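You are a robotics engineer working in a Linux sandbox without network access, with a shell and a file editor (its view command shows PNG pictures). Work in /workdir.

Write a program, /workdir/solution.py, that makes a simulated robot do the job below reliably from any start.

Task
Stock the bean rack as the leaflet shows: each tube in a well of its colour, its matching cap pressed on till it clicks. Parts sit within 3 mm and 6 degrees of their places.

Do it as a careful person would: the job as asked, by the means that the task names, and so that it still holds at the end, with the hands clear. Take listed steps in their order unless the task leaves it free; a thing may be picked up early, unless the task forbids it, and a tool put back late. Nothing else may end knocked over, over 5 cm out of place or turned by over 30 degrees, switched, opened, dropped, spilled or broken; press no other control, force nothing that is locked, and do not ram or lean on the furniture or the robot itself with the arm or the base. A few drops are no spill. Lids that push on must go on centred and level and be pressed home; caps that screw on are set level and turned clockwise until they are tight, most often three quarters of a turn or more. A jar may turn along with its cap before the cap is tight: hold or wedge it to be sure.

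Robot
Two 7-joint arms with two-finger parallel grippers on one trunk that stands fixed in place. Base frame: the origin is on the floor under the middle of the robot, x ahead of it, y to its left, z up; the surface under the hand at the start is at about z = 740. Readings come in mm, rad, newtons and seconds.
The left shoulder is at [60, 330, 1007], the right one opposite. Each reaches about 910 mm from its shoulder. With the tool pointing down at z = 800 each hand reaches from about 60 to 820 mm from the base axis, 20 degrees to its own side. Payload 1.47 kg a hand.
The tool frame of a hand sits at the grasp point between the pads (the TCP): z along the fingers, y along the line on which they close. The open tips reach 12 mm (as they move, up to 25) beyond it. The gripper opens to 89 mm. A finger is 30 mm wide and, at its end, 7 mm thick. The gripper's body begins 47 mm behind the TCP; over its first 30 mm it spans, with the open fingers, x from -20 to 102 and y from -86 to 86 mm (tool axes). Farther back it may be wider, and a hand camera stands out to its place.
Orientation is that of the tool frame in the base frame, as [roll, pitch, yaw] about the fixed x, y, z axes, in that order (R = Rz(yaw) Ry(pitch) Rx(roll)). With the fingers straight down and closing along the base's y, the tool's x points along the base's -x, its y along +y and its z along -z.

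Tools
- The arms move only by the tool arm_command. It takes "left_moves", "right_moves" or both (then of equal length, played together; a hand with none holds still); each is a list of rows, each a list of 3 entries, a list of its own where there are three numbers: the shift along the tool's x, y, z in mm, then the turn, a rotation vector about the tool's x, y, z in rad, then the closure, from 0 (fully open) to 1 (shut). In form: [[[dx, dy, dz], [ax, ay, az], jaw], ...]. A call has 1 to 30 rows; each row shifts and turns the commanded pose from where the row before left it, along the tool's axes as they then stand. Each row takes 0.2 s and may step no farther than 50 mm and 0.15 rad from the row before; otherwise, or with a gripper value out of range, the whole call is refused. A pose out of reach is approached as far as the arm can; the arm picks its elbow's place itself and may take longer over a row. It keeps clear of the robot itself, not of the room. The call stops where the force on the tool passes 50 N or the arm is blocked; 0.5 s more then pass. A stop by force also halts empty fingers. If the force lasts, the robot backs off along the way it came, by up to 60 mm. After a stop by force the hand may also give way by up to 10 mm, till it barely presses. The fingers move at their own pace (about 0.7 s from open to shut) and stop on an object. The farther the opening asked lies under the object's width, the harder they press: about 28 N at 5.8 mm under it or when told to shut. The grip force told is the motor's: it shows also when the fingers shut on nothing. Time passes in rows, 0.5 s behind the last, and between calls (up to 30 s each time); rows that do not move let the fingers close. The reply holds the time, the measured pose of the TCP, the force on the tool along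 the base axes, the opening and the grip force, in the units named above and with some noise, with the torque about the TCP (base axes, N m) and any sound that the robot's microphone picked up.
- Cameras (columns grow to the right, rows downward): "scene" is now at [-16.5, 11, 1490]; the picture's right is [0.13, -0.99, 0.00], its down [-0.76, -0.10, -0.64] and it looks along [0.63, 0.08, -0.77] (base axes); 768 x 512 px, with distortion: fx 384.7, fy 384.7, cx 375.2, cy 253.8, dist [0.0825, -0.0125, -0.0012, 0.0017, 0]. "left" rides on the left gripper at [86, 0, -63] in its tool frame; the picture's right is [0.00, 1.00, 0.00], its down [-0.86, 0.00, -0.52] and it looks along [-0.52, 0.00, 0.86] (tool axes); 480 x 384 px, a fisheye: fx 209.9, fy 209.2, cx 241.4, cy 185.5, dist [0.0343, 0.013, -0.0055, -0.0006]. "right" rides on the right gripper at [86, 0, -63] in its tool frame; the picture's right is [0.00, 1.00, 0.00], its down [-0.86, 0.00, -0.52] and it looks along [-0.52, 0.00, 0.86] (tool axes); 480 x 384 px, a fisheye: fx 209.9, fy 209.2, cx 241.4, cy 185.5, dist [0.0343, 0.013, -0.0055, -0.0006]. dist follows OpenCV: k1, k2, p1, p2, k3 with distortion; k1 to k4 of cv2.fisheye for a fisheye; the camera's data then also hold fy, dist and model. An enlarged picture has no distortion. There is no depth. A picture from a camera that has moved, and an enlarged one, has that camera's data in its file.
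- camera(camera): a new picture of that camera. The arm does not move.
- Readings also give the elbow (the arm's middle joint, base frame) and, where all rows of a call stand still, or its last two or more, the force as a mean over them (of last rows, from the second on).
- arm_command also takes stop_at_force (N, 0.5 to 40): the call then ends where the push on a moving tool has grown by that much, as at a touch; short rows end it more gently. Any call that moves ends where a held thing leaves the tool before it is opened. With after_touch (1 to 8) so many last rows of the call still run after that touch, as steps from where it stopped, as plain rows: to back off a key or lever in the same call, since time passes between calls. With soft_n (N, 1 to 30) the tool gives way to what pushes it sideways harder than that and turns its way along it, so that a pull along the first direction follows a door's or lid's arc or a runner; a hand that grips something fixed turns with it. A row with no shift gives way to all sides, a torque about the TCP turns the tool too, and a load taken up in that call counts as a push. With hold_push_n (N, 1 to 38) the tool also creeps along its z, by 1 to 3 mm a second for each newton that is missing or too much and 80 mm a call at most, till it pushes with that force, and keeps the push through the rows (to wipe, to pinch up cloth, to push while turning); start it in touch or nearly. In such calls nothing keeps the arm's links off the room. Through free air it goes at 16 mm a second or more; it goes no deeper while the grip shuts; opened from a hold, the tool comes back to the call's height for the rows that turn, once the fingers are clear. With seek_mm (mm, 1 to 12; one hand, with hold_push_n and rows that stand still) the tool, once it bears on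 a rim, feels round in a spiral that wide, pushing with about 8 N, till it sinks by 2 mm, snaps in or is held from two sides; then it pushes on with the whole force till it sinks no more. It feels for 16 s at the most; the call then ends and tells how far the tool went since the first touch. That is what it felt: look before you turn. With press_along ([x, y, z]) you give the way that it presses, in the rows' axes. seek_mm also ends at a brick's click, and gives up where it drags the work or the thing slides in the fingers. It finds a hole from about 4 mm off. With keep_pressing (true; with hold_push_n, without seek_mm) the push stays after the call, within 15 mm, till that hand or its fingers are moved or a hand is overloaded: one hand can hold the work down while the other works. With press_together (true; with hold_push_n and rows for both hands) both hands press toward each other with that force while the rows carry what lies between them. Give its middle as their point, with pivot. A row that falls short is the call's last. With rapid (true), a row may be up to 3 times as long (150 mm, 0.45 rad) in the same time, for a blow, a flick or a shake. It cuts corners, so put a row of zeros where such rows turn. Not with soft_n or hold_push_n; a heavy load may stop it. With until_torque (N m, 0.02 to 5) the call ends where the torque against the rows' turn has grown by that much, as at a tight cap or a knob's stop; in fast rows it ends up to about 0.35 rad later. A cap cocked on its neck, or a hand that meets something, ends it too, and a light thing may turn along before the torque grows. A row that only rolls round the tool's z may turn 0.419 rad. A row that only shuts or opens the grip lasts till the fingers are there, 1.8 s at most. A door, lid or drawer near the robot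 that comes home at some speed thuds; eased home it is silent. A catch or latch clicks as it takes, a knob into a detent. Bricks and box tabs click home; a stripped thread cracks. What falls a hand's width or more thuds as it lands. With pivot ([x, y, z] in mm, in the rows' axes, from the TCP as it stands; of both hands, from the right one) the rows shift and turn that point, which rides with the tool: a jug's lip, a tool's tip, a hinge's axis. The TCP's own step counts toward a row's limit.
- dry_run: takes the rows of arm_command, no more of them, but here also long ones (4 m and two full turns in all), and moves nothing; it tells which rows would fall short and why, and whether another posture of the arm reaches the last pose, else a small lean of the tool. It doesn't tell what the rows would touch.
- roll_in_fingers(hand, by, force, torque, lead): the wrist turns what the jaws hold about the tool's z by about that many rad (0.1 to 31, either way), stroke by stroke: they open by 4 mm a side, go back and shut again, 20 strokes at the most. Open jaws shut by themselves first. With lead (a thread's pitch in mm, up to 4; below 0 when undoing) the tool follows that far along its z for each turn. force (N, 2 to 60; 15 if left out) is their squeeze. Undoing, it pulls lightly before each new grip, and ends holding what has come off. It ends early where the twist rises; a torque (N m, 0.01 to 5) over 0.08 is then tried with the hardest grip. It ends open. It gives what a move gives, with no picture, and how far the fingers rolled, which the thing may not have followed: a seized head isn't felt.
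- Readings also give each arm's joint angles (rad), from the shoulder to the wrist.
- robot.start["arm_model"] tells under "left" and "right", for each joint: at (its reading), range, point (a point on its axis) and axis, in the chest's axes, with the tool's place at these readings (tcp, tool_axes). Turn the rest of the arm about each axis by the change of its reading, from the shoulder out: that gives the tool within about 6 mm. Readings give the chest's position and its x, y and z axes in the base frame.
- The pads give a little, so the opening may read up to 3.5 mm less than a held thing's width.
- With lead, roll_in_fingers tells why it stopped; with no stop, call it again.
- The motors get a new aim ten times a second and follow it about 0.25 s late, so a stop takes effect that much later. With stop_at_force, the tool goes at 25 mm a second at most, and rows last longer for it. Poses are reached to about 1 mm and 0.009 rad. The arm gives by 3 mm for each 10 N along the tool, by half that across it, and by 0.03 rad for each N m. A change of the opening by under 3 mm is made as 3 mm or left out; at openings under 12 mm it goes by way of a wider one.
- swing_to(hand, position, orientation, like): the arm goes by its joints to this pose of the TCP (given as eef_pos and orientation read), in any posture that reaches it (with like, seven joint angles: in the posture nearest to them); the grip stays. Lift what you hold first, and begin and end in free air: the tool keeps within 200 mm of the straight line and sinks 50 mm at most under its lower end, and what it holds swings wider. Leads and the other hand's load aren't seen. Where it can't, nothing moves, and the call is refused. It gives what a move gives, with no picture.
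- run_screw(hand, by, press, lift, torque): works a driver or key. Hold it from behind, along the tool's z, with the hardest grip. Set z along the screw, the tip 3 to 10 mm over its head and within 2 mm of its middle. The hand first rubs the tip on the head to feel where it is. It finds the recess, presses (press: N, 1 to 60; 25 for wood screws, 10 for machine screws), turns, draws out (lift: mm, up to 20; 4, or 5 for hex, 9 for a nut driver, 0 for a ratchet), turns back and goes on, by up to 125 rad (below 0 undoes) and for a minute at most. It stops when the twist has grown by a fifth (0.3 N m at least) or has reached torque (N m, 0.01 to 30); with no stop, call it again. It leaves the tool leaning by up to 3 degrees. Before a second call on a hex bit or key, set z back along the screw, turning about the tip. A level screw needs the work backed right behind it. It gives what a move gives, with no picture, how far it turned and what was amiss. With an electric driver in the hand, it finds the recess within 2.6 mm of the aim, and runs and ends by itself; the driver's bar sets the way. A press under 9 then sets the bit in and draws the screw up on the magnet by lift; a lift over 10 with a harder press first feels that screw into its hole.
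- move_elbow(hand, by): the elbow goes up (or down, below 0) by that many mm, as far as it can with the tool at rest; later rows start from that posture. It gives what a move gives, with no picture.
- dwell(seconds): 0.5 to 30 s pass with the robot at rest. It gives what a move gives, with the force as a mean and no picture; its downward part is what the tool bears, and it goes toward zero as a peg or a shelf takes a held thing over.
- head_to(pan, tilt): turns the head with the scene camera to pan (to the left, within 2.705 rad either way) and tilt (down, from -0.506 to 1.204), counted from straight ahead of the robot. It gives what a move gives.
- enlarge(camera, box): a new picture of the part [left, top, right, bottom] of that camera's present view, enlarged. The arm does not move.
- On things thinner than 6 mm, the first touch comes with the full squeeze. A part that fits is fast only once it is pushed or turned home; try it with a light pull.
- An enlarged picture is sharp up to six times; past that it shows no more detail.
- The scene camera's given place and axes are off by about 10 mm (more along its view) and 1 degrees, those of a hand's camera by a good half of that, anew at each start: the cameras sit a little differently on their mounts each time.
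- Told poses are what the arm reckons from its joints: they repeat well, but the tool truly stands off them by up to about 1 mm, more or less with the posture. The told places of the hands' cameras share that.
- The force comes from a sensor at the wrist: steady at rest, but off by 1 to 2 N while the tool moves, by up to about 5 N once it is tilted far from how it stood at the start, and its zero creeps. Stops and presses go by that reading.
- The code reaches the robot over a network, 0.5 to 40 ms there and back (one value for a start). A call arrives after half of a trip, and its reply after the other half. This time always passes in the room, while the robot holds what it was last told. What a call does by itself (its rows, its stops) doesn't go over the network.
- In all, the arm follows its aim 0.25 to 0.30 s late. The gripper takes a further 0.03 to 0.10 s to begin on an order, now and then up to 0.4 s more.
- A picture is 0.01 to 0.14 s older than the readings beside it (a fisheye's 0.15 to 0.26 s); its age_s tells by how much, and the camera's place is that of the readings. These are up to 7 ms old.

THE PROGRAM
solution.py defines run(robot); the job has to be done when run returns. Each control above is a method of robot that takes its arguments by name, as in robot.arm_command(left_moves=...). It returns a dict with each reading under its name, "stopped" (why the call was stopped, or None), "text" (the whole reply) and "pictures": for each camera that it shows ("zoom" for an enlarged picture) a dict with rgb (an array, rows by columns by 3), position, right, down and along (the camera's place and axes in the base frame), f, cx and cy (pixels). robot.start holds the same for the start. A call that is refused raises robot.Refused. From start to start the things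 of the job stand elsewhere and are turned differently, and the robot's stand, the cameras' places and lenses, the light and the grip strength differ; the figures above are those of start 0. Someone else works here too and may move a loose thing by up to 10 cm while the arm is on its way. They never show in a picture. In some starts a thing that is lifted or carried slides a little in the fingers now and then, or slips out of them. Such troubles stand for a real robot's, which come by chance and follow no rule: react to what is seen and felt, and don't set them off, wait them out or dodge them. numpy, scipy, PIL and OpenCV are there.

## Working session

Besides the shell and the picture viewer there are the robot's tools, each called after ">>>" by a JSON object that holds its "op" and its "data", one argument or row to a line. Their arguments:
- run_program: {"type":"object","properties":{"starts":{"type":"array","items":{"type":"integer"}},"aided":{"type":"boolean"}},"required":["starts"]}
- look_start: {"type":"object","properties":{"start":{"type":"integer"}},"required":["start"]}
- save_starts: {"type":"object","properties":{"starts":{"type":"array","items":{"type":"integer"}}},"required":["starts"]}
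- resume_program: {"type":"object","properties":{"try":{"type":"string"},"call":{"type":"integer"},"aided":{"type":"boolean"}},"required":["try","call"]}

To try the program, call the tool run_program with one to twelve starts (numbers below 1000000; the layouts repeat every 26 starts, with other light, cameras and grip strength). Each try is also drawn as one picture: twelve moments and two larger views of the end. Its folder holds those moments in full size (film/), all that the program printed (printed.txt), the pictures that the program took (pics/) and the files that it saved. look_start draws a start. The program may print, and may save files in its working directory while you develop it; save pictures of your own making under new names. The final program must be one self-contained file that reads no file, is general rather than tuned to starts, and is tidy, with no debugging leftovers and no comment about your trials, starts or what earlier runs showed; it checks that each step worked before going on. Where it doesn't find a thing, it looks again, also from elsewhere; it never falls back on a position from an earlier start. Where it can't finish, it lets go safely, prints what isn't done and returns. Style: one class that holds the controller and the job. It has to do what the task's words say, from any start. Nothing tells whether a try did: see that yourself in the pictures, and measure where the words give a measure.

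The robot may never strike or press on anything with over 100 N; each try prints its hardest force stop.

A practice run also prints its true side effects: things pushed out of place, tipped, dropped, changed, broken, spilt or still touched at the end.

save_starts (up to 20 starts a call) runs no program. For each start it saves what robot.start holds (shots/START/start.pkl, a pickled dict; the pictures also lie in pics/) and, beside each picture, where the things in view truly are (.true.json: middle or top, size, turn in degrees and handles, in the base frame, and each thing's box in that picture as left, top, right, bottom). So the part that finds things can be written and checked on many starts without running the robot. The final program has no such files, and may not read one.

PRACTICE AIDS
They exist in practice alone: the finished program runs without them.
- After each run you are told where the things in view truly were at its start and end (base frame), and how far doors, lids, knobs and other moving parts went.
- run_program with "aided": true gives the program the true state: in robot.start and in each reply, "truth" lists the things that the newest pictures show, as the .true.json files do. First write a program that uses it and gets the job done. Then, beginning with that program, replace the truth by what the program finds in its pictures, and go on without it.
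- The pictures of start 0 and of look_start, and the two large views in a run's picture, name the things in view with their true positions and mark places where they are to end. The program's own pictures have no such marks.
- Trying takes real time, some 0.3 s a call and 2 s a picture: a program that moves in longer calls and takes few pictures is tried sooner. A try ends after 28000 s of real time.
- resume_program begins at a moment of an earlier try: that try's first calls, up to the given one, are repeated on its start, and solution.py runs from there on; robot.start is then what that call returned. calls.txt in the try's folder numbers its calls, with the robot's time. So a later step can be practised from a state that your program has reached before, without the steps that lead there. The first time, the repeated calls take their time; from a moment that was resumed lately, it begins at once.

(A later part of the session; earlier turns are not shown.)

```bash
cd /workdir/dev && cat src/40_plan.py
```

```text
    # ------------------------------------------------------------------ room for the hand

    def leaflet_distance(self, points):
        """A lower bound of the distance to the leaflet and the stand behind it."""
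        corners, along, normal = self.leaflet.corners, self.leaflet.along, self.leaflet.normal
        normals = np.array([normal, along, -along, UP])
        return np.max(points @ normals.T - np.max(corners @ normals.T, axis=0), axis=-1)

    @staticmethod
    def cells(points):
        rows, columns = (np.clip(points[..., i] - MAP_ORIGIN[i] + 0.5, 0, MAP_SHAPE[i] - 1).astype(np.int32) for i in (0, 1))
        return rows * MAP_SHAPE[1] + columns

    def add_part(self, heights, part):
        rim = circle(170) @ frame_along(part.axis).T
        for start, end, radius in SHAPES[part.kind].solid:
            profile = [(height, radius) for height in np.arange(start, end, 0.7)]
            profile += list(product((start, end), np.arange(radius, 0, -0.7)))
            points = np.vstack([part.base + part.axis * height + rim * size for height, size in profile])
            np.maximum.at(heights.ravel(), self.cells(points), points[:, 2].astype(np.float32))

    def terrain(self, without=None, parts=None):
        """The height of the top of everything over the table, once for each of the margins."""
        heights = np.full(MAP_SHAPE, TABLE_Z, np.float32)

        def slab(corners, z):
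            cells = np.round(16 * (np.asarray(corners)[:, 1::-1] - MAP_ORIGIN[::-1])).astype(np.int32)
            cv2.fillConvexPoly(heights, cv2.convexHull(cells), float(z), shift=4)

        for board in self.boards:
            slab(board, TABLE_Z + BOARD_HEIGHT)
        for collar in self.collars:
            slab(collar + circle(16)[:, :2] * COLLAR_RADIUS, TABLE_Z + BOARD_HEIGHT + COLLAR_HEIGHT)
        if self.leaflet:
            for near, z in ((-RACK_HALF[1], LOW_TIER), (0.0, HIGH_TIER)):
                slab(self.on_rack(list(product(RACK_HALF[0] * np.array([-1, 1]), (near, RACK_HALF[1]), [0]))), TABLE_Z + z)
            foot, top = self.leaflet.corners[:2], self.leaflet.corners[2:]
            for share in np.linspace(0, 1, 60):
                edge = foot + (top - foot) * share
                slab(np.vstack([edge, top - self.leaflet.normal * 200]), edge[:, 2].max() + 5)
            wall = max(top[:, 0].max() + 45, WORK_AREA[-1, 0])
            heights[int(wall - MAP_ORIGIN[0]):] = 2 * TABLE_Z
        for part in parts or self.loose + self.stocked_parts():
            if part is not without:
                self.add_part(heights, part)
        maps = []
        for margin, growth in zip(MARGINS, np.diff([0, *MARGINS])):
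            shape = cv2.MORPH_ELLIPSE if growth < 6 else cv2.MORPH_RECT
            heights = cv2.dilate(heights, cv2.getStructuringElement(shape, (2 * growth + 1,) * 2))
            on_floor = (heights < TABLE_Z + BOARD_HEIGHT + 1) & (margin < MARGINS[-1])
            maps.append((heights + np.where(on_floor, np.float32(1.8), np.float32(margin + 0.8))).ravel())
        return maps

    @staticmethod
    def tip_length(opening):
        """How far the fingers reach beyond the TCP."""
        return np.sqrt(3025 - (opening / 2 - 9) ** 2) - 29.9

    def hand_points(self, opening, with_body=True):
        finger = np.vstack([box_points(FINGER_BOXES[:2], 7.0), box_points(FINGER_BOXES[2:], 12.0)])
        finger = finger + [0, opening / 2, self.tip_length(opening)]
        return np.vstack([finger, finger * [1, -1, 1]] + [box_points(BODY_BOXES, 24.0)] * with_body)

    def load_points(self, hand):
        """The hand and what it holds, in its tool frame."""
        points = self.hand_points(self.reading[hand + "_grip_width"])
        return np.vstack([points, self.hull_points(self.held[hand])]) if self.held[hand] else points

    @staticmethod
    def placed(points, positions, axes):
        return positions[:, None].astype(np.float32) + points.astype(np.float32) @ axes.transpose(0, 2, 1).astype(np.float32)

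    def lift_needed(self, terrain, points):
        """For each cloud of points, how far it has to rise to pass over everything near it."""
        return np.max(terrain[-1][self.cells(points)] - points[..., 2], axis=-1)

    # ------------------------------------------------------------------ reach

    def forward(self, hand, joints):
        """For rows of joint angles: the TCP, the tool's axes, and a point on and the direction of each joint."""
        model, count = self.robot.start["arm_model"][hand], len(joints)
        rotation = np.tile(np.transpose(self.robot.start["chest axes"]), (count, 1, 1))
        shift, points, axes = np.tile(self.robot.start["chest position"], (count, 1)), [], []
        for angles, at, point, axis in zip(joints.T, model["at"], np.array(model["point"]), unit(model["axis"])):
            points.append(shift + rotation @ point)
            axes.append(rotation @ axis)
            rotation = rotation @ turn(np.outer(angles - at, axis))
            shift = points[-1] - rotation @ point
        tool = rotation @ np.transpose(model["tool_axes"])
        return shift + rotation @ np.array(model["tcp"]), tool, np.stack(points, axis=1), np.stack(axes, axis=1)

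    def postures(self, hand, positions, axes):
        """Elbow-up joint angles for tool poses, and a cost of each: infinite where it is out of reach."""
        joints = np.tile([0.0, 0.2, 0.0, 1.6, 0.0, 1.3, 0.0], (len(positions), 1))
        shoulder = self.forward(hand, joints[:1])[2][0, 0]
        wrists = positions - 250 * axes[:, :, 2] - shoulder
        joints[:, 0] = -SIDE[hand] * np.arctan2(wrists[:, 1], wrists[:, 0])
        _, tool, _, spins = self.forward(hand, joints)
        twist = Rotation.from_matrix(tool.transpose(0, 2, 1) @ axes).as_quat(canonical=True)
        joints[:, 6] = 2 * np.arctan2(twist[:, 2], twist[:, 3]) * np.sum(spins[:, 6] * tool[:, :, 2], axis=1)
        for _ in range(9):
            tcp, tool, points, spins = self.forward(hand, joints)
            error = np.hstack([(positions - tcp) / 300, Rotation.from_matrix(axes @ tool.transpose(0, 2, 1)).as_rotvec()])
            jacobian = np.concatenate([np.cross(spins, tcp[:, None] - points) / 300, spins], axis=2)
            jacobian[:, 2] = 0
            step = np.linalg.solve(jacobian @ jacobian.transpose(0, 2, 1) + 1e-3 * np.eye(7), jacobian @ error[..., None])
            joints += step[..., 0] / np.maximum(np.abs(step).max(axis=1) / 0.7, 1)
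        joints[:, 6] = (joints[:, 6] + np.pi) % (2 * np.pi) - np.pi
        low, high = np.transpose(self.robot.start["arm_model"][hand]["range"])
        room = np.minimum(joints - low, high - joints).min(axis=1)
        stretch = np.linalg.norm(points[:, 5] - shoulder, axis=1)
        crossing = np.maximum(-SIDE[hand] * (wrists[:, 1] + shoulder[1]) - 40, 0)
        costs = (np.maximum(stretch - 590, 0) / 40) ** 2 + (crossing / 110) ** 2 + 2 * np.maximum(0.7 - room, 0)
        costs += 0.25 * joints[:, 4] ** 2 + 0.04 * joints[:, 6] ** 2
        fine = (np.abs(error).max(axis=1) < 0.01) & (room > 0.2) & (stretch < FULL_STRETCH) & (crossing < 240)
        return joints, np.where(fine & (joints[:, 5] > 0.15) & (np.abs(joints[:, 4]) < 1.7), costs, np.inf)

    # ------------------------------------------------------------------ grasps

    def grasps(self, part):
        """Ways to hold a part, as its pose in the tool frame, each with its width and a cost."""
        grasps = []
        for low, high, radius in SHAPES[part.kind].grips:
            tip, hand = self.tip_length(2 * radius), self.hand_points(2 * radius + 2)
            if high - low > 30:
                holds = product(LEANS, np.linspace(low, high, 5 + (high - low > 50) * 2), [0], (-3, 2.2, 6, 13))
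            else:
                holds = product(LEANS, [(low + high) / 2], (-10, -5, 0, 5, 10), (-1, 1.5, 4, 6, 9, 13))
            for lean, height, aside, depth in holds:
                axis = np.array([np.sin(lean), 0, -np.cos(lean)])
                grasp = self.posed(part, [aside, 0, tip - depth] - axis * height, axis)
                line = grasp.base + np.outer(np.linspace(low, high, 30), axis)
                inset = np.minimum(16 - np.abs(line[:, 0]), np.minimum(tip - line[:, 2], line[:, 2] - tip + 39))
                contact = np.mean(inset > 1.5) * (high - low) / min(high - low, 28)
                if contact > 0.45 and self.distance_to(grasp, hand).min() > 0.3 and self.hull_points(grasp)[:, 2].min() > -40:
                    grasp.width = 2 * radius
                    grasp.cost = 4 * (1 - min(contact, 1)) + 0.3 * max(6 - inset.max(), 0) + 0.03 * abs(aside)
                    grasp.cost += 0.4 * (part.kind == "tube" and np.hypot(*(self.mark_middle(grasp)[::2] - [0, 5])) < 28)
                    grasps.append(grasp)
        return grasps

    def hand_poses(self, grasps, part, terrain):
        """The tool's poses that hold a part with each grasp, spun about its axis, and what their room costs."""
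        spins = frame_along(part.axis) @ turn(np.outer(np.radians(range(0, 360, 15 if abs(part.axis[2]) > 0.5 else 5)), UP))
        held_axes = np.array([grasp.axis for grasp in grasps])
        across = unit(np.cross([0, 1, 0], held_axes))
        frames = np.stack([across, np.cross(held_axes, across), held_axes], axis=-1)
        axes = spins[None] @ frames.transpose(0, 2, 1)[:, None]
        positions = part.base - np.einsum("gsij,gj->gsi", axes, np.array([grasp.base for grasp in grasps]))
        tilts = angle_between(axes[..., 2], -UP)
        own = np.zeros(MAP_SHAPE, np.float32)
        self.add_part(own, part)
        poses = Record(positions=positions, axes=axes, grades=np.zeros(tilts.shape, int), lifts=np.zeros(tilts.shape))
        part_lift = self.lift_needed(terrain, self.hull_points(part))
        widths = np.array([grasp.width for grasp in grasps])
        for width in np.unique(widths):
            hands = self.hand_points(width + FINGER_PLAY), self.hand_points(width, False)
            upright = np.argwhere((tilts < STEEPEST_TILT) & (widths == width)[:, None])
            for first in range(0, len(upright), 300):
                batch = tuple(upright[first:first + 300].T)
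                points, shut = (self.placed(hand, positions[batch], axes[batch]) for hand in hands)
                cells = self.cells(points)
                passes = np.all(points[..., 2] > own.ravel()[cells], axis=1)
                passes &= np.all(shut[..., 2] > terrain[0][self.cells(shut)], axis=1)
                poses.grades[batch] = passes * sum(np.all(points[..., 2] > heights[cells], axis=1) for heights in terrain[:-1])
                poses.lifts[batch] = np.maximum(self.lift_needed(terrain, points), max(part_lift, 35)) + 4
        poses.costs = MARGIN_COSTS[poses.grades] + 2.5 * tilts ** 2
        return poses

    def reach_costs(self, hand, poses, wanted):
        """The costs of poses with the arm's share, for the wanted grasps: down at the part and lifted."""
        costs = np.full(poses.costs.shape, np.inf)
        chosen = np.isfinite(poses.costs) & wanted[:, None]
        if chosen.any():
            lifted = poses.positions[chosen] + np.outer(poses.lifts[chosen], UP)
            reach = self.postures(hand, np.vstack([poses.positions[chosen], lifted]), np.vstack([poses.axes[chosen]] * 2))[1]
            noise = self.random.random(chosen.sum()) * 0.4 * min(self.setbacks, 5)
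            costs[chosen] = poses.costs[chosen] + reach.reshape(2, -1).mean(axis=0) + noise
        return costs

    @staticmethod
    def shortlist(grasps, costs):
        """Which grasps are among the four cheapest of their lean."""
        leans = np.array([grasp.axis for grasp in grasps]).round(3)
        alike = np.all(leans[:, None] == leans[None], axis=2)
        return np.isfinite(costs) & (np.sum(alike & (costs[None] < costs[:, None]), axis=1) < 4)

    def mark_in_sight(self, grasp):
        """Whether the hand's own camera can measure a part that is held like this."""
        sight = CAMERA_AT - self.mark_middle(grasp)
        return grasp.kind in ("cap", "funnel") or np.sin(angle_between(sight, grasp.axis)) > 0.36

    def plan_transfer(self, part, goal, terrain):
        """The cheapest hand, grasp and pose to take a part with so that it can be put at the goal, or None."""
        grasps = self.grasps(part)
        take, put = self.hand_poses(grasps, part, terrain), self.hand_poses(grasps, goal, terrain)
        own_costs = np.array([grasp.cost + 1.5 * (not self.mark_in_sight(grasp)) for grasp in grasps])
        wanted = self.shortlist(grasps, own_costs + take.costs.min(axis=1) + put.costs.min(axis=1))
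        plans = []
        for hand in SIDE:
            costs = self.reach_costs(hand, take, wanted)
            costs += (own_costs + self.reach_costs(hand, put, np.isfinite(costs).any(axis=1)).min(axis=1))[:, None]
            best = np.unravel_index(np.argmin(costs), costs.shape)
            plans.append(Record(hand=hand, cost=costs[best], grasp=grasps[best[0]], position=take.positions[best],
                                axes=take.axes[best], lift=take.lifts[best], grade=take.grades[best], part=part, goal=goal))
        plan = min(plans, key=lambda plan: plan.cost)
        return plan if np.isfinite(plan.cost) else None

    def plan_putting(self, hand, goal):
        """The best pose to put the held part at the goal with, or to let it go just short of it; or None."""
        terrain = self.terrain()
        for short in (0, 2, 5, 9, 14):
            poses = self.hand_poses([self.held[hand]], self.posed(goal, goal.base + UP * short, goal.axis), terrain)
            costs = self.reach_costs(hand, poses, np.array([True]))[0]
            best = 0, np.argmin(costs)
            if np.isfinite(costs.min()):
                return Record(position=poses.positions[best], axes=poses.axes[best], lift=poses.lifts[best], short=short)
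        return None

    def plan_press(self, cap):
        """The best hand and pose that hold the shut fingers' tips just over the middle of a cap."""
        touches = []
        for lean in LEANS[np.abs(LEANS) < 0.9]:
            axis = np.array([0, np.sin(lean), -np.cos(lean)])
            edge = np.array([0, -FINGER_BOXES[0][3] * np.sign(lean), self.tip_length(0)])
            touches.append(self.posed(cap, edge - axis * (SHAPES["cap"].height + PRESS_GAP), axis))
            touches[-1].width = 0.0
        poses, plans = self.hand_poses(touches, cap, self.terrain()), []
        for hand in SIDE:
            costs = self.reach_costs(hand, poses, np.full(len(touches), True)) + 0.5 * (hand in self.parked)
            best = np.unravel_index(np.argmin(costs), costs.shape)
            plans.append(Record(hand=hand, cost=costs[best], position=poses.positions[best], axes=poses.axes[best],
                                lift=poses.lifts[best]))
        plan = min(plans, key=lambda plan: plan.cost)
        if np.isinf(plan.cost):
            raise RuntimeError(f"no room to press the {self.name(cap)}")
        return plan

    def seat(self, kind, well):
        """The pose in which a part is stocked."""
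        base = WELLS[well] - UP * WELL_DEPTH
        if kind == "cap":
            tube = self.stocked.get(("tube", well))
            base = (tube.base if tube else base) + UP * (SHAPES["tube"].height - CAP_OVERLAP)
        return Record(kind=kind, colour=self.rack.colours.get(well), base=self.on_rack(base), axis=UP)

    def laid(self, part, spot, axis):
        """A part with this axis that touches the table, its middle over the spot."""
        base = spot - axis * SHAPES[part.kind].height / 2
        return self.posed(part, base + UP * (TABLE_Z - self.lowest_z(part.kind, base, axis)), axis)

    def table_spots(self, part):
        """Poses for a part on the bare table, where both hands reach it: standing, or else lying."""
        cells = np.argwhere(self.bare_table[::5, ::5] > 40) * 5
        spots = np.column_stack([self.from_plan(cells[:, ::-1]), np.full(len(cells), TABLE_Z)])
        room = self.bare_table[tuple(cells.T)]
        room = np.minimum(room, np.max(np.abs((spots - self.rack.origin) @ self.rack.axes)[:, :2] - RACK_HALF, axis=1))
        for other in self.loose:
            if other is not part:
                room = np.minimum(room, self.distance_to(other, spots + UP * 15))
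        costs = np.linalg.norm(spots[:, :2] - [430, 0], axis=1) + 5 * np.maximum(85 - room, 0)
        standing, lying = [], []
        for _ in range(2):
            spot = spots[np.argmin(costs)]
            costs += 300 * (np.linalg.norm(spots - spot, axis=1) < 120)
            standing.append(self.posed(part, spot, UP))
            lying += [self.laid(part, spot, unit([*way, SHAPES[part.kind].slope])) for way in ((-1, 0), (0, 1), (0, -1))]
        return standing + lying

    def plan_move(self, part, seat):
        """Take a part straight to its seat if that is easy, else to the table, to be taken anew from there."""
        terrain, upright = self.terrain(without=part), part.axis[2] > 0.99
        direct = seat and upright and self.plan_transfer(part, seat, terrain)
        spots = self.table_spots(part)
        others = [spot for spot in spots if angle_between(spot.axis, part.axis) > 0.2 or np.linalg.norm(spot.base - part.base) > 60]
        if direct and (direct.cost < 5 or others[0] is not spots[0]):
            return direct
        for spot in others:
            if staged := self.plan_transfer(part, spot, terrain):
                return direct if direct and direct.cost < staged.cost + 3.5 else staged
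        return direct or None

    def rack_moves(self):
        """The shifts and turns of the rack, the gentlest first, after which its last wells can be filled."""
        seats, needs = [self.seat(*seat) for seat in SEATS], []
        for index in (-1, -2):
            grasps = self.grasps(seats[index])
            poses = self.hand_poses(grasps, seats[index], self.terrain(parts=seats[:index]))
            needs.append((poses, self.shortlist(grasps, poses.costs.min(axis=1))))
        edges = [np.linspace(corners, np.roll(corners, 1, axis=0), 30).reshape(-1, 2)
                 for corners in (*self.boards, self.leaflet.corners[:2, :2])]
        things = np.vstack(edges + [self.hull_points(part)[:, :2] for part in self.loose]) - self.rack.origin[:2]

        def cost(shift, angle):
            seen = [(things - shift[:2] * share) @ (turn(UP * angle * share) @ self.rack.axes)[:2, :2] for share in (0.5, 1)]
            overlap = np.max(np.min(RACK_HALF + 8 - np.abs(seen), axis=-1))
            size = np.array([np.linalg.norm(shift), abs(angle)]) / RACK_LEEWAY
            return size @ size + 4 * (size.max() > 1) + max(overlap, 0) / 3

        def serves(poses, wanted, shift, angle):
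            origin, spin = self.rack.origin, turn(UP * angle)
            positions = origin + shift + (poses.positions - origin) @ spin.T + [14 if shift.any() else 4, 0, 0]
            moved = Record(positions=positions, axes=spin @ poses.axes, costs=poses.costs, lifts=poses.lifts)
            return any(np.isfinite(self.reach_costs(hand, moved, wanted)).any() for hand in SIDE)

        shifts = [-length * way for length in (15, 30, 45, 60, 80, 100) for way in circle(3, -0.75, 1.5)]
        moves = sorted(product(shifts, np.radians([0, -9, 9, -18, 18, -27, 27, -38, 38])), key=lambda move: cost(*move))
        return (move for move in [(np.zeros(3), 0.0), *moves] if all(serves(*need, *move) for need in needs))

    def plan_draw(self, shift, angle):
        """The best hand and poses to draw the empty rack by its high tier with, or None."""
        terrain, points, spin, plans = self.terrain(), self.hand_points(RACK_OPENING), turn(UP * angle), []
        for hand, along, yaw in product(SIDE, np.linspace(-81, 81, 7), (0, np.pi)):
            grip = self.on_rack([along, WELLS[0, 1], HIGH_TIER - 13 + self.tip_length(RACK_HALF[1])])
            positions = np.array([grip, self.rack.origin + shift + spin @ (grip - self.rack.origin)])
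            axes = np.array([np.eye(3), spin]) @ self.rack.axes @ turn(UP * yaw) @ FINGERS_DOWN
            cloud = self.placed(points, positions, axes)[0]
            if np.all(cloud[:, 2] > terrain[1][self.cells(cloud)]):
                cost = self.postures(hand, positions, axes)[1].sum() + abs(along) / 30
                plans.append(Record(hand=hand, cost=cost, positions=positions, axes=axes))
        return min((plan for plan in plans if np.isfinite(plan.cost)), key=lambda plan: plan.cost, default=None)
```

```bash
cd /workdir/dev && cat src/50_arm.py debug.py dump.py off.py t18.py build.py
```

```text
    # ------------------------------------------------------------------ moving

    def command(self, hand, rows, **options):
        """Play rows on one arm. Returns why they were cut short, or None."""
        self.parked.discard(hand)
        for first in range(0, len(rows), 30):
            reply = self.call("arm_command", **{hand + "_moves": rows[first:first + 30]}, **options)
            self.check_hold(hand)
            if reply["stopped"]:
                return reply["stopped"]
        return None

    def check_hold(self, hand):
        part = self.held[hand]
        if part and self.reading[hand + "_grip_width"] < 9:
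            self.held[hand] = None
            raise RuntimeError(f"the {self.name(part)} slipped out of the fingers")

    def open_to(self, hand, opening):
        self.jaw[hand] = float(np.clip(1 - opening / FULL_OPENING, 0, 1))
        self.command(hand, [[[0, 0, 0], [0, 0, 0], self.jaw[hand]]])

    def glide(self, hand, shift, axes=None, step=45.0, **options):
        """Shift the tool along a straight line, turning it to the axes if any are given."""
        frame = self.pose(hand)[1]
        spin = np.zeros(3) if axes is None else Rotation.from_matrix(frame.T @ axes).as_rotvec()
        count = int(max(np.linalg.norm(shift) / step, np.linalg.norm(spin) / 0.14)) + 1
        shifts = shift @ frame @ turn(np.outer(np.arange(count) / count, spin)) / count
        return self.command(hand, [[row.tolist(), (spin / count).tolist(), self.jaw[hand]] for row in shifts], **options)

    def steer(self, hand, target, axes, point=np.zeros(3), tolerance=0.5, **options):
        """Bring a point of the tool frame to the target. Returns why that was cut short, or None."""
        for attempt in range(5):
            position, frame = self.pose(hand)
            turning = Rotation.from_matrix(frame.T @ axes).magnitude() > 0.012
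            shift = target - position - (axes if turning else frame) @ point
            if not turning and np.linalg.norm(shift * [1, 1, 0.5]) < tolerance:
                break
            if stopped := self.glide(hand, shift * (0.8 if attempt else 1), axes if turning else None, **options):
                return stopped
        return None

    def overhead(self, hand, position, axes):
        """A tool position raised to cruising height, or as far towards that as the arm reaches."""
        lowest = position[2] + np.min(self.load_points(hand) @ axes[2])
        positions = position + np.outer(np.linspace(max(CRUISING_Z - lowest, 0), 0, 8), UP)
        reachable = np.isfinite(self.postures(hand, positions, np.tile(axes, (8, 1, 1)))[1])
        return positions[np.argmax(reachable)] if reachable.any() else position

    def rise(self, hand):
        """Lift the hand straight up, clear of everything near it."""
        position, axes = self.pose(hand)
        lift = max(self.lift_needed(self.terrain(), position + self.load_points(hand) @ axes.T), 0)
        target = self.overhead(hand, position + UP * min(lift, 200), axes)
        if target[2] > position[2] + 6:
            self.steer(hand, target, axes, tolerance=3, step=15)

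    def free_ways(self, hand, start, end):
        """The joint angles to pass between two postures, for ways on which the hand meets nothing."""
        terrain, load = self.terrain(), self.load_points(hand)
        for detour, shares in product(np.linspace(0, 1, 60), ([0.5], [0.05, 0.95])):
            aside = detour * (UP_AND_IN + 0.25 * self.random.normal(size=7))
            vias = [start + share * (end - start) + aside for share in shares if detour]
            path = np.vstack([np.linspace(first, last, 20) for first, last in pairwise([start, *vias, end])])
            lifts = self.lift_needed(terrain, self.placed(load, *self.forward(hand, path)[:2]))
            if lifts.max() <= max(8, lifts[0], lifts[-1]):
                yield vias

    def swing(self, hand, position, axes):
        """Swing through free air to a pose, by way of a higher one where something is in the way."""
        self.rise(hand)
        self.parked.discard(hand)
        end = self.postures(hand, position[None], axes[None])[0][0]
        for attempt in range(5):
            start = np.array(self.reading[hand + "_joint angles"])
            way = next(islice(self.free_ways(hand, start, end), 6 * attempt, None), None)
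            if way is None:
                break
            stops = [(*(pose[0] for pose in self.forward(hand, via[None])[:2]), via) for via in way]
            with suppress(self.robot.Refused):
                for stop, frame, joints in stops + [(position, axes, end)]:
                    reply = self.call("swing_to", hand=hand, position=stop.tolist(), like=joints.tolist(),
                                      orientation=Rotation.from_matrix(frame).as_euler("xyz").tolist())
                    self.check_hold(hand)
                    if reply["stopped"]:
                        raise RuntimeError(reply["stopped"])
                return
        raise RuntimeError("no free way for the arm")

    def park(self, hand):
        if hand not in self.parked:
            self.swing(hand, PARKING * [1, SIDE[hand], 1], turn(UP * 0.6 * SIDE[hand]) @ FINGERS_DOWN)
            self.parked.add(hand)

    def travel(self, hand, position, axes):
        """Go to a pose, or to cruising height over it, with the other hand out of the way."""
        self.park("left" if hand == "right" else "right")
        self.swing(hand, self.overhead(hand, position, axes), axes)

    def hidden(self, terrain, target, eyes):
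        """For each eye, whether something stands between it and the target."""
        rays = target + unit(eyes - target)[:, None] * np.arange(30, 170, 5.0)[:, None]
        return np.any(rays[..., 2] < terrain[2][self.cells(rays)], axis=1)

    def look_from(self, hand, target, offset, yaw, radius, part=None):
        """A view of the target's surroundings, from a free place near this offset and yaw of the hand."""
        terrain, count = self.terrain(without=part), 200
        noise = self.random.normal(size=(count, 4)) * np.linspace(0, 1, count)[:, None]
        elsewhere = turn(UP * self.random.normal() * 0.2 * min(self.setbacks, 3))
        eyes = target + np.linalg.norm(offset) * unit(elsewhere @ unit(offset) + 0.35 * noise[:, :3])
        axes = turn(np.outer(yaw + 0.6 * noise[:, 3], UP)) @ FINGERS_DOWN
        axes = shortest_turn(axes @ CLEAR_SIGHT, target - eyes) @ axes
        positions = eyes - axes @ CAMERA_AT
        points = self.placed(self.load_points(hand), positions, axes)
        costs = self.postures(hand, positions, axes)[1] + 2 * np.sum(noise ** 2, axis=1)
        costs += 8 * self.hidden(terrain, target, eyes) * (part is not None)
        costs[(self.lift_needed(terrain, points) > -10) | (points[..., 2].min(axis=1) < CRUISING_Z)] = np.inf
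        if np.isinf(costs.min()):
            raise RuntimeError("no place to look from")
        self.travel(hand, positions[np.argmin(costs)], axes[np.argmin(costs)])
        return self.look(hand, np.vstack([target + circle(16) * radius, target + UP * 70]), (2, 2))

    def bearing(self, hand, point):
        """The direction from a hand's shoulder to a point, as an angle."""
        return np.arctan2(point[1] - SHOULDER[1] * SIDE[hand], point[0] - SHOULDER[0])


# ======================================================================== development only
import sys, time, pickle, traceback, os, resource
np.set_printoptions(precision=2, suppress=True, linewidth=170)
TRUE_KIND = {'bean tube': 'tube', 'tube cap': 'cap', 'bean mister': 'mister', 'dosing funnel': 'funnel'}
Base = BeanRackStocker


class Dev(Base):
    n = 0
    truth = []
    recent = []

    def log(self, *a):
        print('%4d %6.1f' % (self.n, self.reading['t']), *a)

    def call(self, control, **arguments):
        r = Base.call(self, control, **arguments)
        self.n += 1
        if r.get('truth') and r.get('pictures'):
            self.truth = r['truth']
        extra = [l for l in r['text'].split('\n') if l.startswith('heard')]
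        if extra or (r['stopped'] and 'as much as was asked' not in r['stopped']):
            self.log('   !', control, r['stopped'], extra)
        return r

    def brief(self, p):
        s = '%s %s t%.1f' % (self.name(p), p.base.round(1), np.degrees(angle_between(p.axis, UP)))
        if hasattr(p, 'shares'):
            s += ' sh%s' % p.shares
        c = p.base + p.axis * SHAPES[p.kind].height / 2
        ts = [t for t in self.truth if TRUE_KIND.get(t['name']) == p.kind and np.linalg.norm(c - t['centre']) < 20]
        if ts:
            s += ' err%s tt%s' % ((c - ts[0]['centre']).round(1), ts[0]['tilt'])
        return s

    def look(self, *a, **k):
        v = Base.look(self, *a, **k)
        v.n = self.n
        self.recent = self.recent[-3:] + [Record(camera=v.camera, told=v.told, f=v.f, centre=v.centre, n=v.n, maps={},
                                                 rgb=np.nan_to_num(v.rgb * 0.7).clip(0, 255).astype(np.uint8))]
        return v

    def dump(self, tag, last=1):
        state = {k: getattr(self, k) for k in 'rack leaflet boards collars loose mount held stocked clicked gains jaw parked setbacks'.split()}
        state['reading'] = {k: v for k, v in self.reading.items() if k not in ('pictures', 'arm_model')}
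        if tag in ('survey', 'fail'):
            state['bare_table'] = self.bare_table
        views = [dict(v.__dict__, rgb=cv2.imencode('.png', v.rgb)[1]) for v in self.recent[len(self.recent) - last:]]
        pickle.dump((state, views), open('s%04d_%s.pkl' % (self.n, tag), 'wb'))

    def overview(self):
        v = Base.overview(self)
        self.dump('overview', 2)
        return v

    def rack_moves(self):
        for m in Base.rack_moves(self):
            self.log('rack move', m[0], np.degrees(m[1]), 'at', self.rack.origin, np.degrees(np.arctan2(self.rack.axes[1, 0], self.rack.axes[0, 0])).round(1))
            yield m

    def calibrate(self, views):
        Base.calibrate(self, views)
        self.log('calibrated', self.rack.origin, np.degrees(np.arctan2(self.rack.axes[1, 0], self.rack.axes[0, 0])).round(1),
                 {c: m * [1, 1, 1, 1e3, 1e3, 1e3] for c, m in self.mount.items()})

    def survey(self):
        Base.survey(self)
        self.log('survey', len(self.loose), '+', len(self.stocked), 'boards', len(self.boards), len(self.collars), 'cpu %.0f rss %d' % (time.process_time(), resource.getrusage(resource.RUSAGE_SELF).ru_maxrss / 1024))
        if not self.stocked:
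            for p in self.loose:
                print('      ', self.brief(p))
        self.dump('survey', 4)

    def stock(self, kind, well):
        self.log('=====', kind, well, 'try', self.setbacks, 'cpu %.0f rss %d' % (time.process_time(), resource.getrusage(resource.RUSAGE_SELF).ru_maxrss / 1024))
        try:
            Base.stock(self, kind, well)
        except Exception as e:
            self.log('FAIL', kind, well, e)
            if not isinstance(e, RuntimeError):
                traceback.print_exc(file=sys.stdout)
            self.dump('fail', 4)
            raise

    def inspect(self, hand, part):
        self.dump('preinspect', 0)
        p = Base.inspect(self, hand, part)
        self.dump('inspect', 2)
        self.log('inspect', hand, self.brief(p), 'moved', (p.base - part.base).round(1), len(self.loose))
        return p

    def take(self, plan):
        g = plan.grasp
        self.log('take', plan.hand, 'cost %.1f lean %.0f tilt %.0f grade %d lift %.0f' % (plan.cost, np.degrees(np.arctan2(g.axis[0], -g.axis[2])),
                 np.degrees(angle_between(plan.axes[:, 2], -UP)), plan.grade, plan.lift), 'base', g.base.round(1), '->', plan.goal.base.round(), plan.goal.axis)
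        Base.take(self, plan)
        self.log('   held', self.held[plan.hand].base, 'w', self.reading[plan.hand + '_grip_width'])

    def measure(self, part, views, slack, reaches, slack_axes=np.eye(3)):
        p = Base.measure(self, part, views, slack, reaches, slack_axes)
        who = sys._getframe(1).f_code.co_name
        if who in ('sight', 'aim', 'seen_at', 'measure_held') and slack[0] < 5:
            R = self.pose(views[0].camera)[1] if views[0].camera in SIDE else np.eye(3)
            self.log('   ', who, self.brief(p), 'dtool', (p.base - part.base) @ R, 'dang %.1f' % np.degrees(angle_between(p.axis, part.axis)))
            if who in ('sight', 'seen_at'):
                self.dump(who, len(views))
        return p

    def measure_held(self, hand, view):
        self.dump('held')
        before = self.held_part(hand)
        slid = Base.measure_held(self, hand, view)
        if slid:
            self.dump('slid', 2)
            self.log('    SLID from', self.brief(before), 'to', self.brief(self.held_part(hand)))
        return slid

    def fit(self, *a, **k):
        self.last_fit = Base.fit(self, *a, **k)
        return self.last_fit

    def follow_rack(self, view, *a):
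        o, self.last_fit = self.rack.origin, None
        h = Base.follow_rack(self, view, *a)
        self.log('    rack', view.camera, (self.rack.origin - o)[:2], 'h %.2f' % h, self.last_fit and self.last_fit[2])
        return h

    def feel_in(self, hand, seat, put):
        self.seat_now = seat
        return Base.feel_in(self, hand, seat, put)

    def glide(self, hand, shift, axes=None, step=45.0, **options):
        who = sys._getframe(1).f_code.co_name
        before = self.held[hand] and self.held_part(hand).base
        r = Base.glide(self, hand, shift, axes, step, **options)
        if who == 'feel_in' and options:
            R = self.pose(hand)[1]
            d = self.held_part(hand).base - self.seat_now.base
            x = unit(R[:, 0] * [1, 1, 0])
            self.log('    tap', self.seat_now.kind, 'from', (before - self.seat_now.base)[:2], 'at', d, 'tool', np.array([d @ x, d @ np.cross(x, UP)]), bool(r),
                     self.reading[hand + '_ft_force'], self.reading[hand + '_ft_torque'])
        if who in ('press', 'set_down', 'draw_rack_near'):
            self.log('    ' + who, self.pose(hand)[0], self.reading[hand + '_ft_force'], bool(r))
        return r


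def run(robot):
    sys.stdout = open('out.txt', 'w', buffering=1)
    job = Dev(robot)
    try:
        job.run()
    except Exception:
        traceback.print_exc(file=sys.stdout)
        job.dump('fail', 4)
    job.log('END cpu %.0f rss %d' % (time.process_time(), resource.getrusage(resource.RUSAGE_SELF).ru_maxrss / 1024))
from off import *
import os
def load(path):
    """job with the dumped state, and its views"""
    s=int(os.path.dirname(path).split('start')[-1])
    st=s if os.path.exists(f'/workdir/shots/{s}/start.pkl') else s%26
    J=job(st if os.path.exists(f'/workdir/shots/{st}/start.pkl') else 0)
    state,views=pickle.load(open(path,'rb'))
    J.__dict__.update(state)
    if J.bare_table is None:
        fs=[f for f in sorted(glob.glob(os.path.dirname(path)+'/s*_survey.pkl')) if f<=path]
        if fs: J.bare_table=pickle.load(open(fs[-1],'rb'))[0]['bare_table']
    V=[]
    for v in views:
        rgb=cv2.imdecode(v['rgb'],1).astype(np.float32)/0.7
        rgb[(rgb==0).all(axis=2)&(cv2.erode((rgb.sum(axis=2)==0).astype(np.uint8),np.ones((3,3)))>0)]=np.nan
        V.append(Record(**dict(v,rgb=rgb,maps={})))
    return J,V
def files(run,tag): return sorted(glob.glob(f'/workdir/runs/{run}/s*_{tag}.pkl'))
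def crop(J,v,im,pts,size=420):
    p=J.project(v,pts); lo=np.maximum(p.min(0),0).astype(int); hi=np.maximum(p.max(0),lo+10).astype(int)
    c=im[lo[1]:hi[1],lo[0]:hi[0]]
    if min(c.shape[:2])<4: return np.zeros((size,size,3),np.uint8)
    k=size/max(c.shape[:2]); return cv2.resize(c,None,fx=k,fy=k,interpolation=cv2.INTER_AREA if k<1 else cv2.INTER_CUBIC)
import sys, glob, pickle, json, time; sys.path.insert(0,'/workdir/dev')
src=''.join(open(f).read() for f in sorted(glob.glob('/workdir/dev/src/*.py')))
exec(compile(src,'src','exec'))
open('/tmp/src.py','w').write(src)
np.set_printoptions(precision=2,suppress=True,linewidth=170)
from mont import mont
def job(start):
    r=Record(start=pickle.load(open(f'/workdir/shots/{start}/start.pkl','rb')),Refused=ValueError)
    return BeanRackStocker(r)
def truth(start):
    seen={}
    for c in ['scene','left','right']:
        for t in json.load(open(f'/workdir/shots/{start}/pics/000_{c}.true.json'))['things']: seen[(t['name'],tuple(t['centre']))]=t
    return list(seen.values())
def undist(p):
    K=np.array([[p['f'],0,p['cx']],[0,p['fy'],p['cy']],[0,0,1]])
    return dict(p,rgb=cv2.undistort(p['rgb'],K,p['dist']))
def show(v): return np.clip(np.nan_to_num(v.rgb),0,255).astype(np.uint8).copy()
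DOT=0
def draw(J,v,im,part,col=(0,255,255)):
    for u in J.project(v,np.vstack([q[0] for q in J.outline(part,part.base,part.axis,J.eye(v))]))[::2]:
        if np.abs(u).max()<5000: cv2.circle(im,(int(round(u[0])),int(round(u[1]))),DOT,col,-1)
    a,b=J.project(v,np.array([part.base,part.base+part.axis*SHAPES[part.kind].height])).clip(-5000,5000).round().astype(int)
    cv2.line(im,tuple(a),tuple(b),col,1); cv2.circle(im,tuple(b),2,col,-1)
from dump import *
J,_=load('/workdir/runs/014_start9/s0961_fail.pkl')
p=[p for p in J.loose if J.name(p)=='red tube'][0]
for x in (846,860,870,880,890):
    p.base[0]=x; t=time.time(); pl=J.plan_move(p,J.seat('tube',6)); print(x,pl and (pl.cost,pl.grasp.base,pl.grasp.axis,np.degrees(angle_between(pl.axes[:,2],-UP)),pl.goal.base),time.time()-t)
for f in files('014_start30','flip')[:4]:
    J,V=load(f); was=J.loose[-1]; J.loose=[]; J.find_parts(V); print(was.axis,[(J.name(p),p.base.round(),p.axis.round(2)) for p in J.loose])
J,V=load(files('014_start30','survey')[-1]); J.loose=[]; J.find_parts(V[2:]); J.find_parts(V[:2])
for p in J.loose:
    if p.kind in('cap','funnel'):
        pl=J.plan_move(p,J.seat(p.kind,0 if p.kind=='cap' else 8)); print(J.name(p),p.base.round(),p.axis,pl and (round(pl.cost,1),pl.goal.axis))
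J,V=load('/workdir/runs/014_start6/s1167_inspect.pkl'); J.find_parts(V); print([(p.base,p.axis,p.shares) for p in J.loose]);J.loose=[]; J.find_parts(V); print([(p.base,p.axis,p.shares) for p in J.loose])
J,V=load(files('014_start30','flip')[4]); J.loose=[]; J.find_parts(V); print([(J.name(p),p.base,p.axis,p.shares) for p in J.loose])
import glob,sys
s=''.join(open(f).read() for f in sorted(glob.glob('/workdir/dev/src/*.py')))
if 'final' not in sys.argv: s+=open('/workdir/dev/debug.py').read()
for a in sys.argv[1:]:
    if a.endswith('.py'): s+='\n\n'+open(a).read()
compile(s,'solution','exec'); open('/workdir/solution.py','w').write(s); print(len(s.split('\n')),'lines')
```

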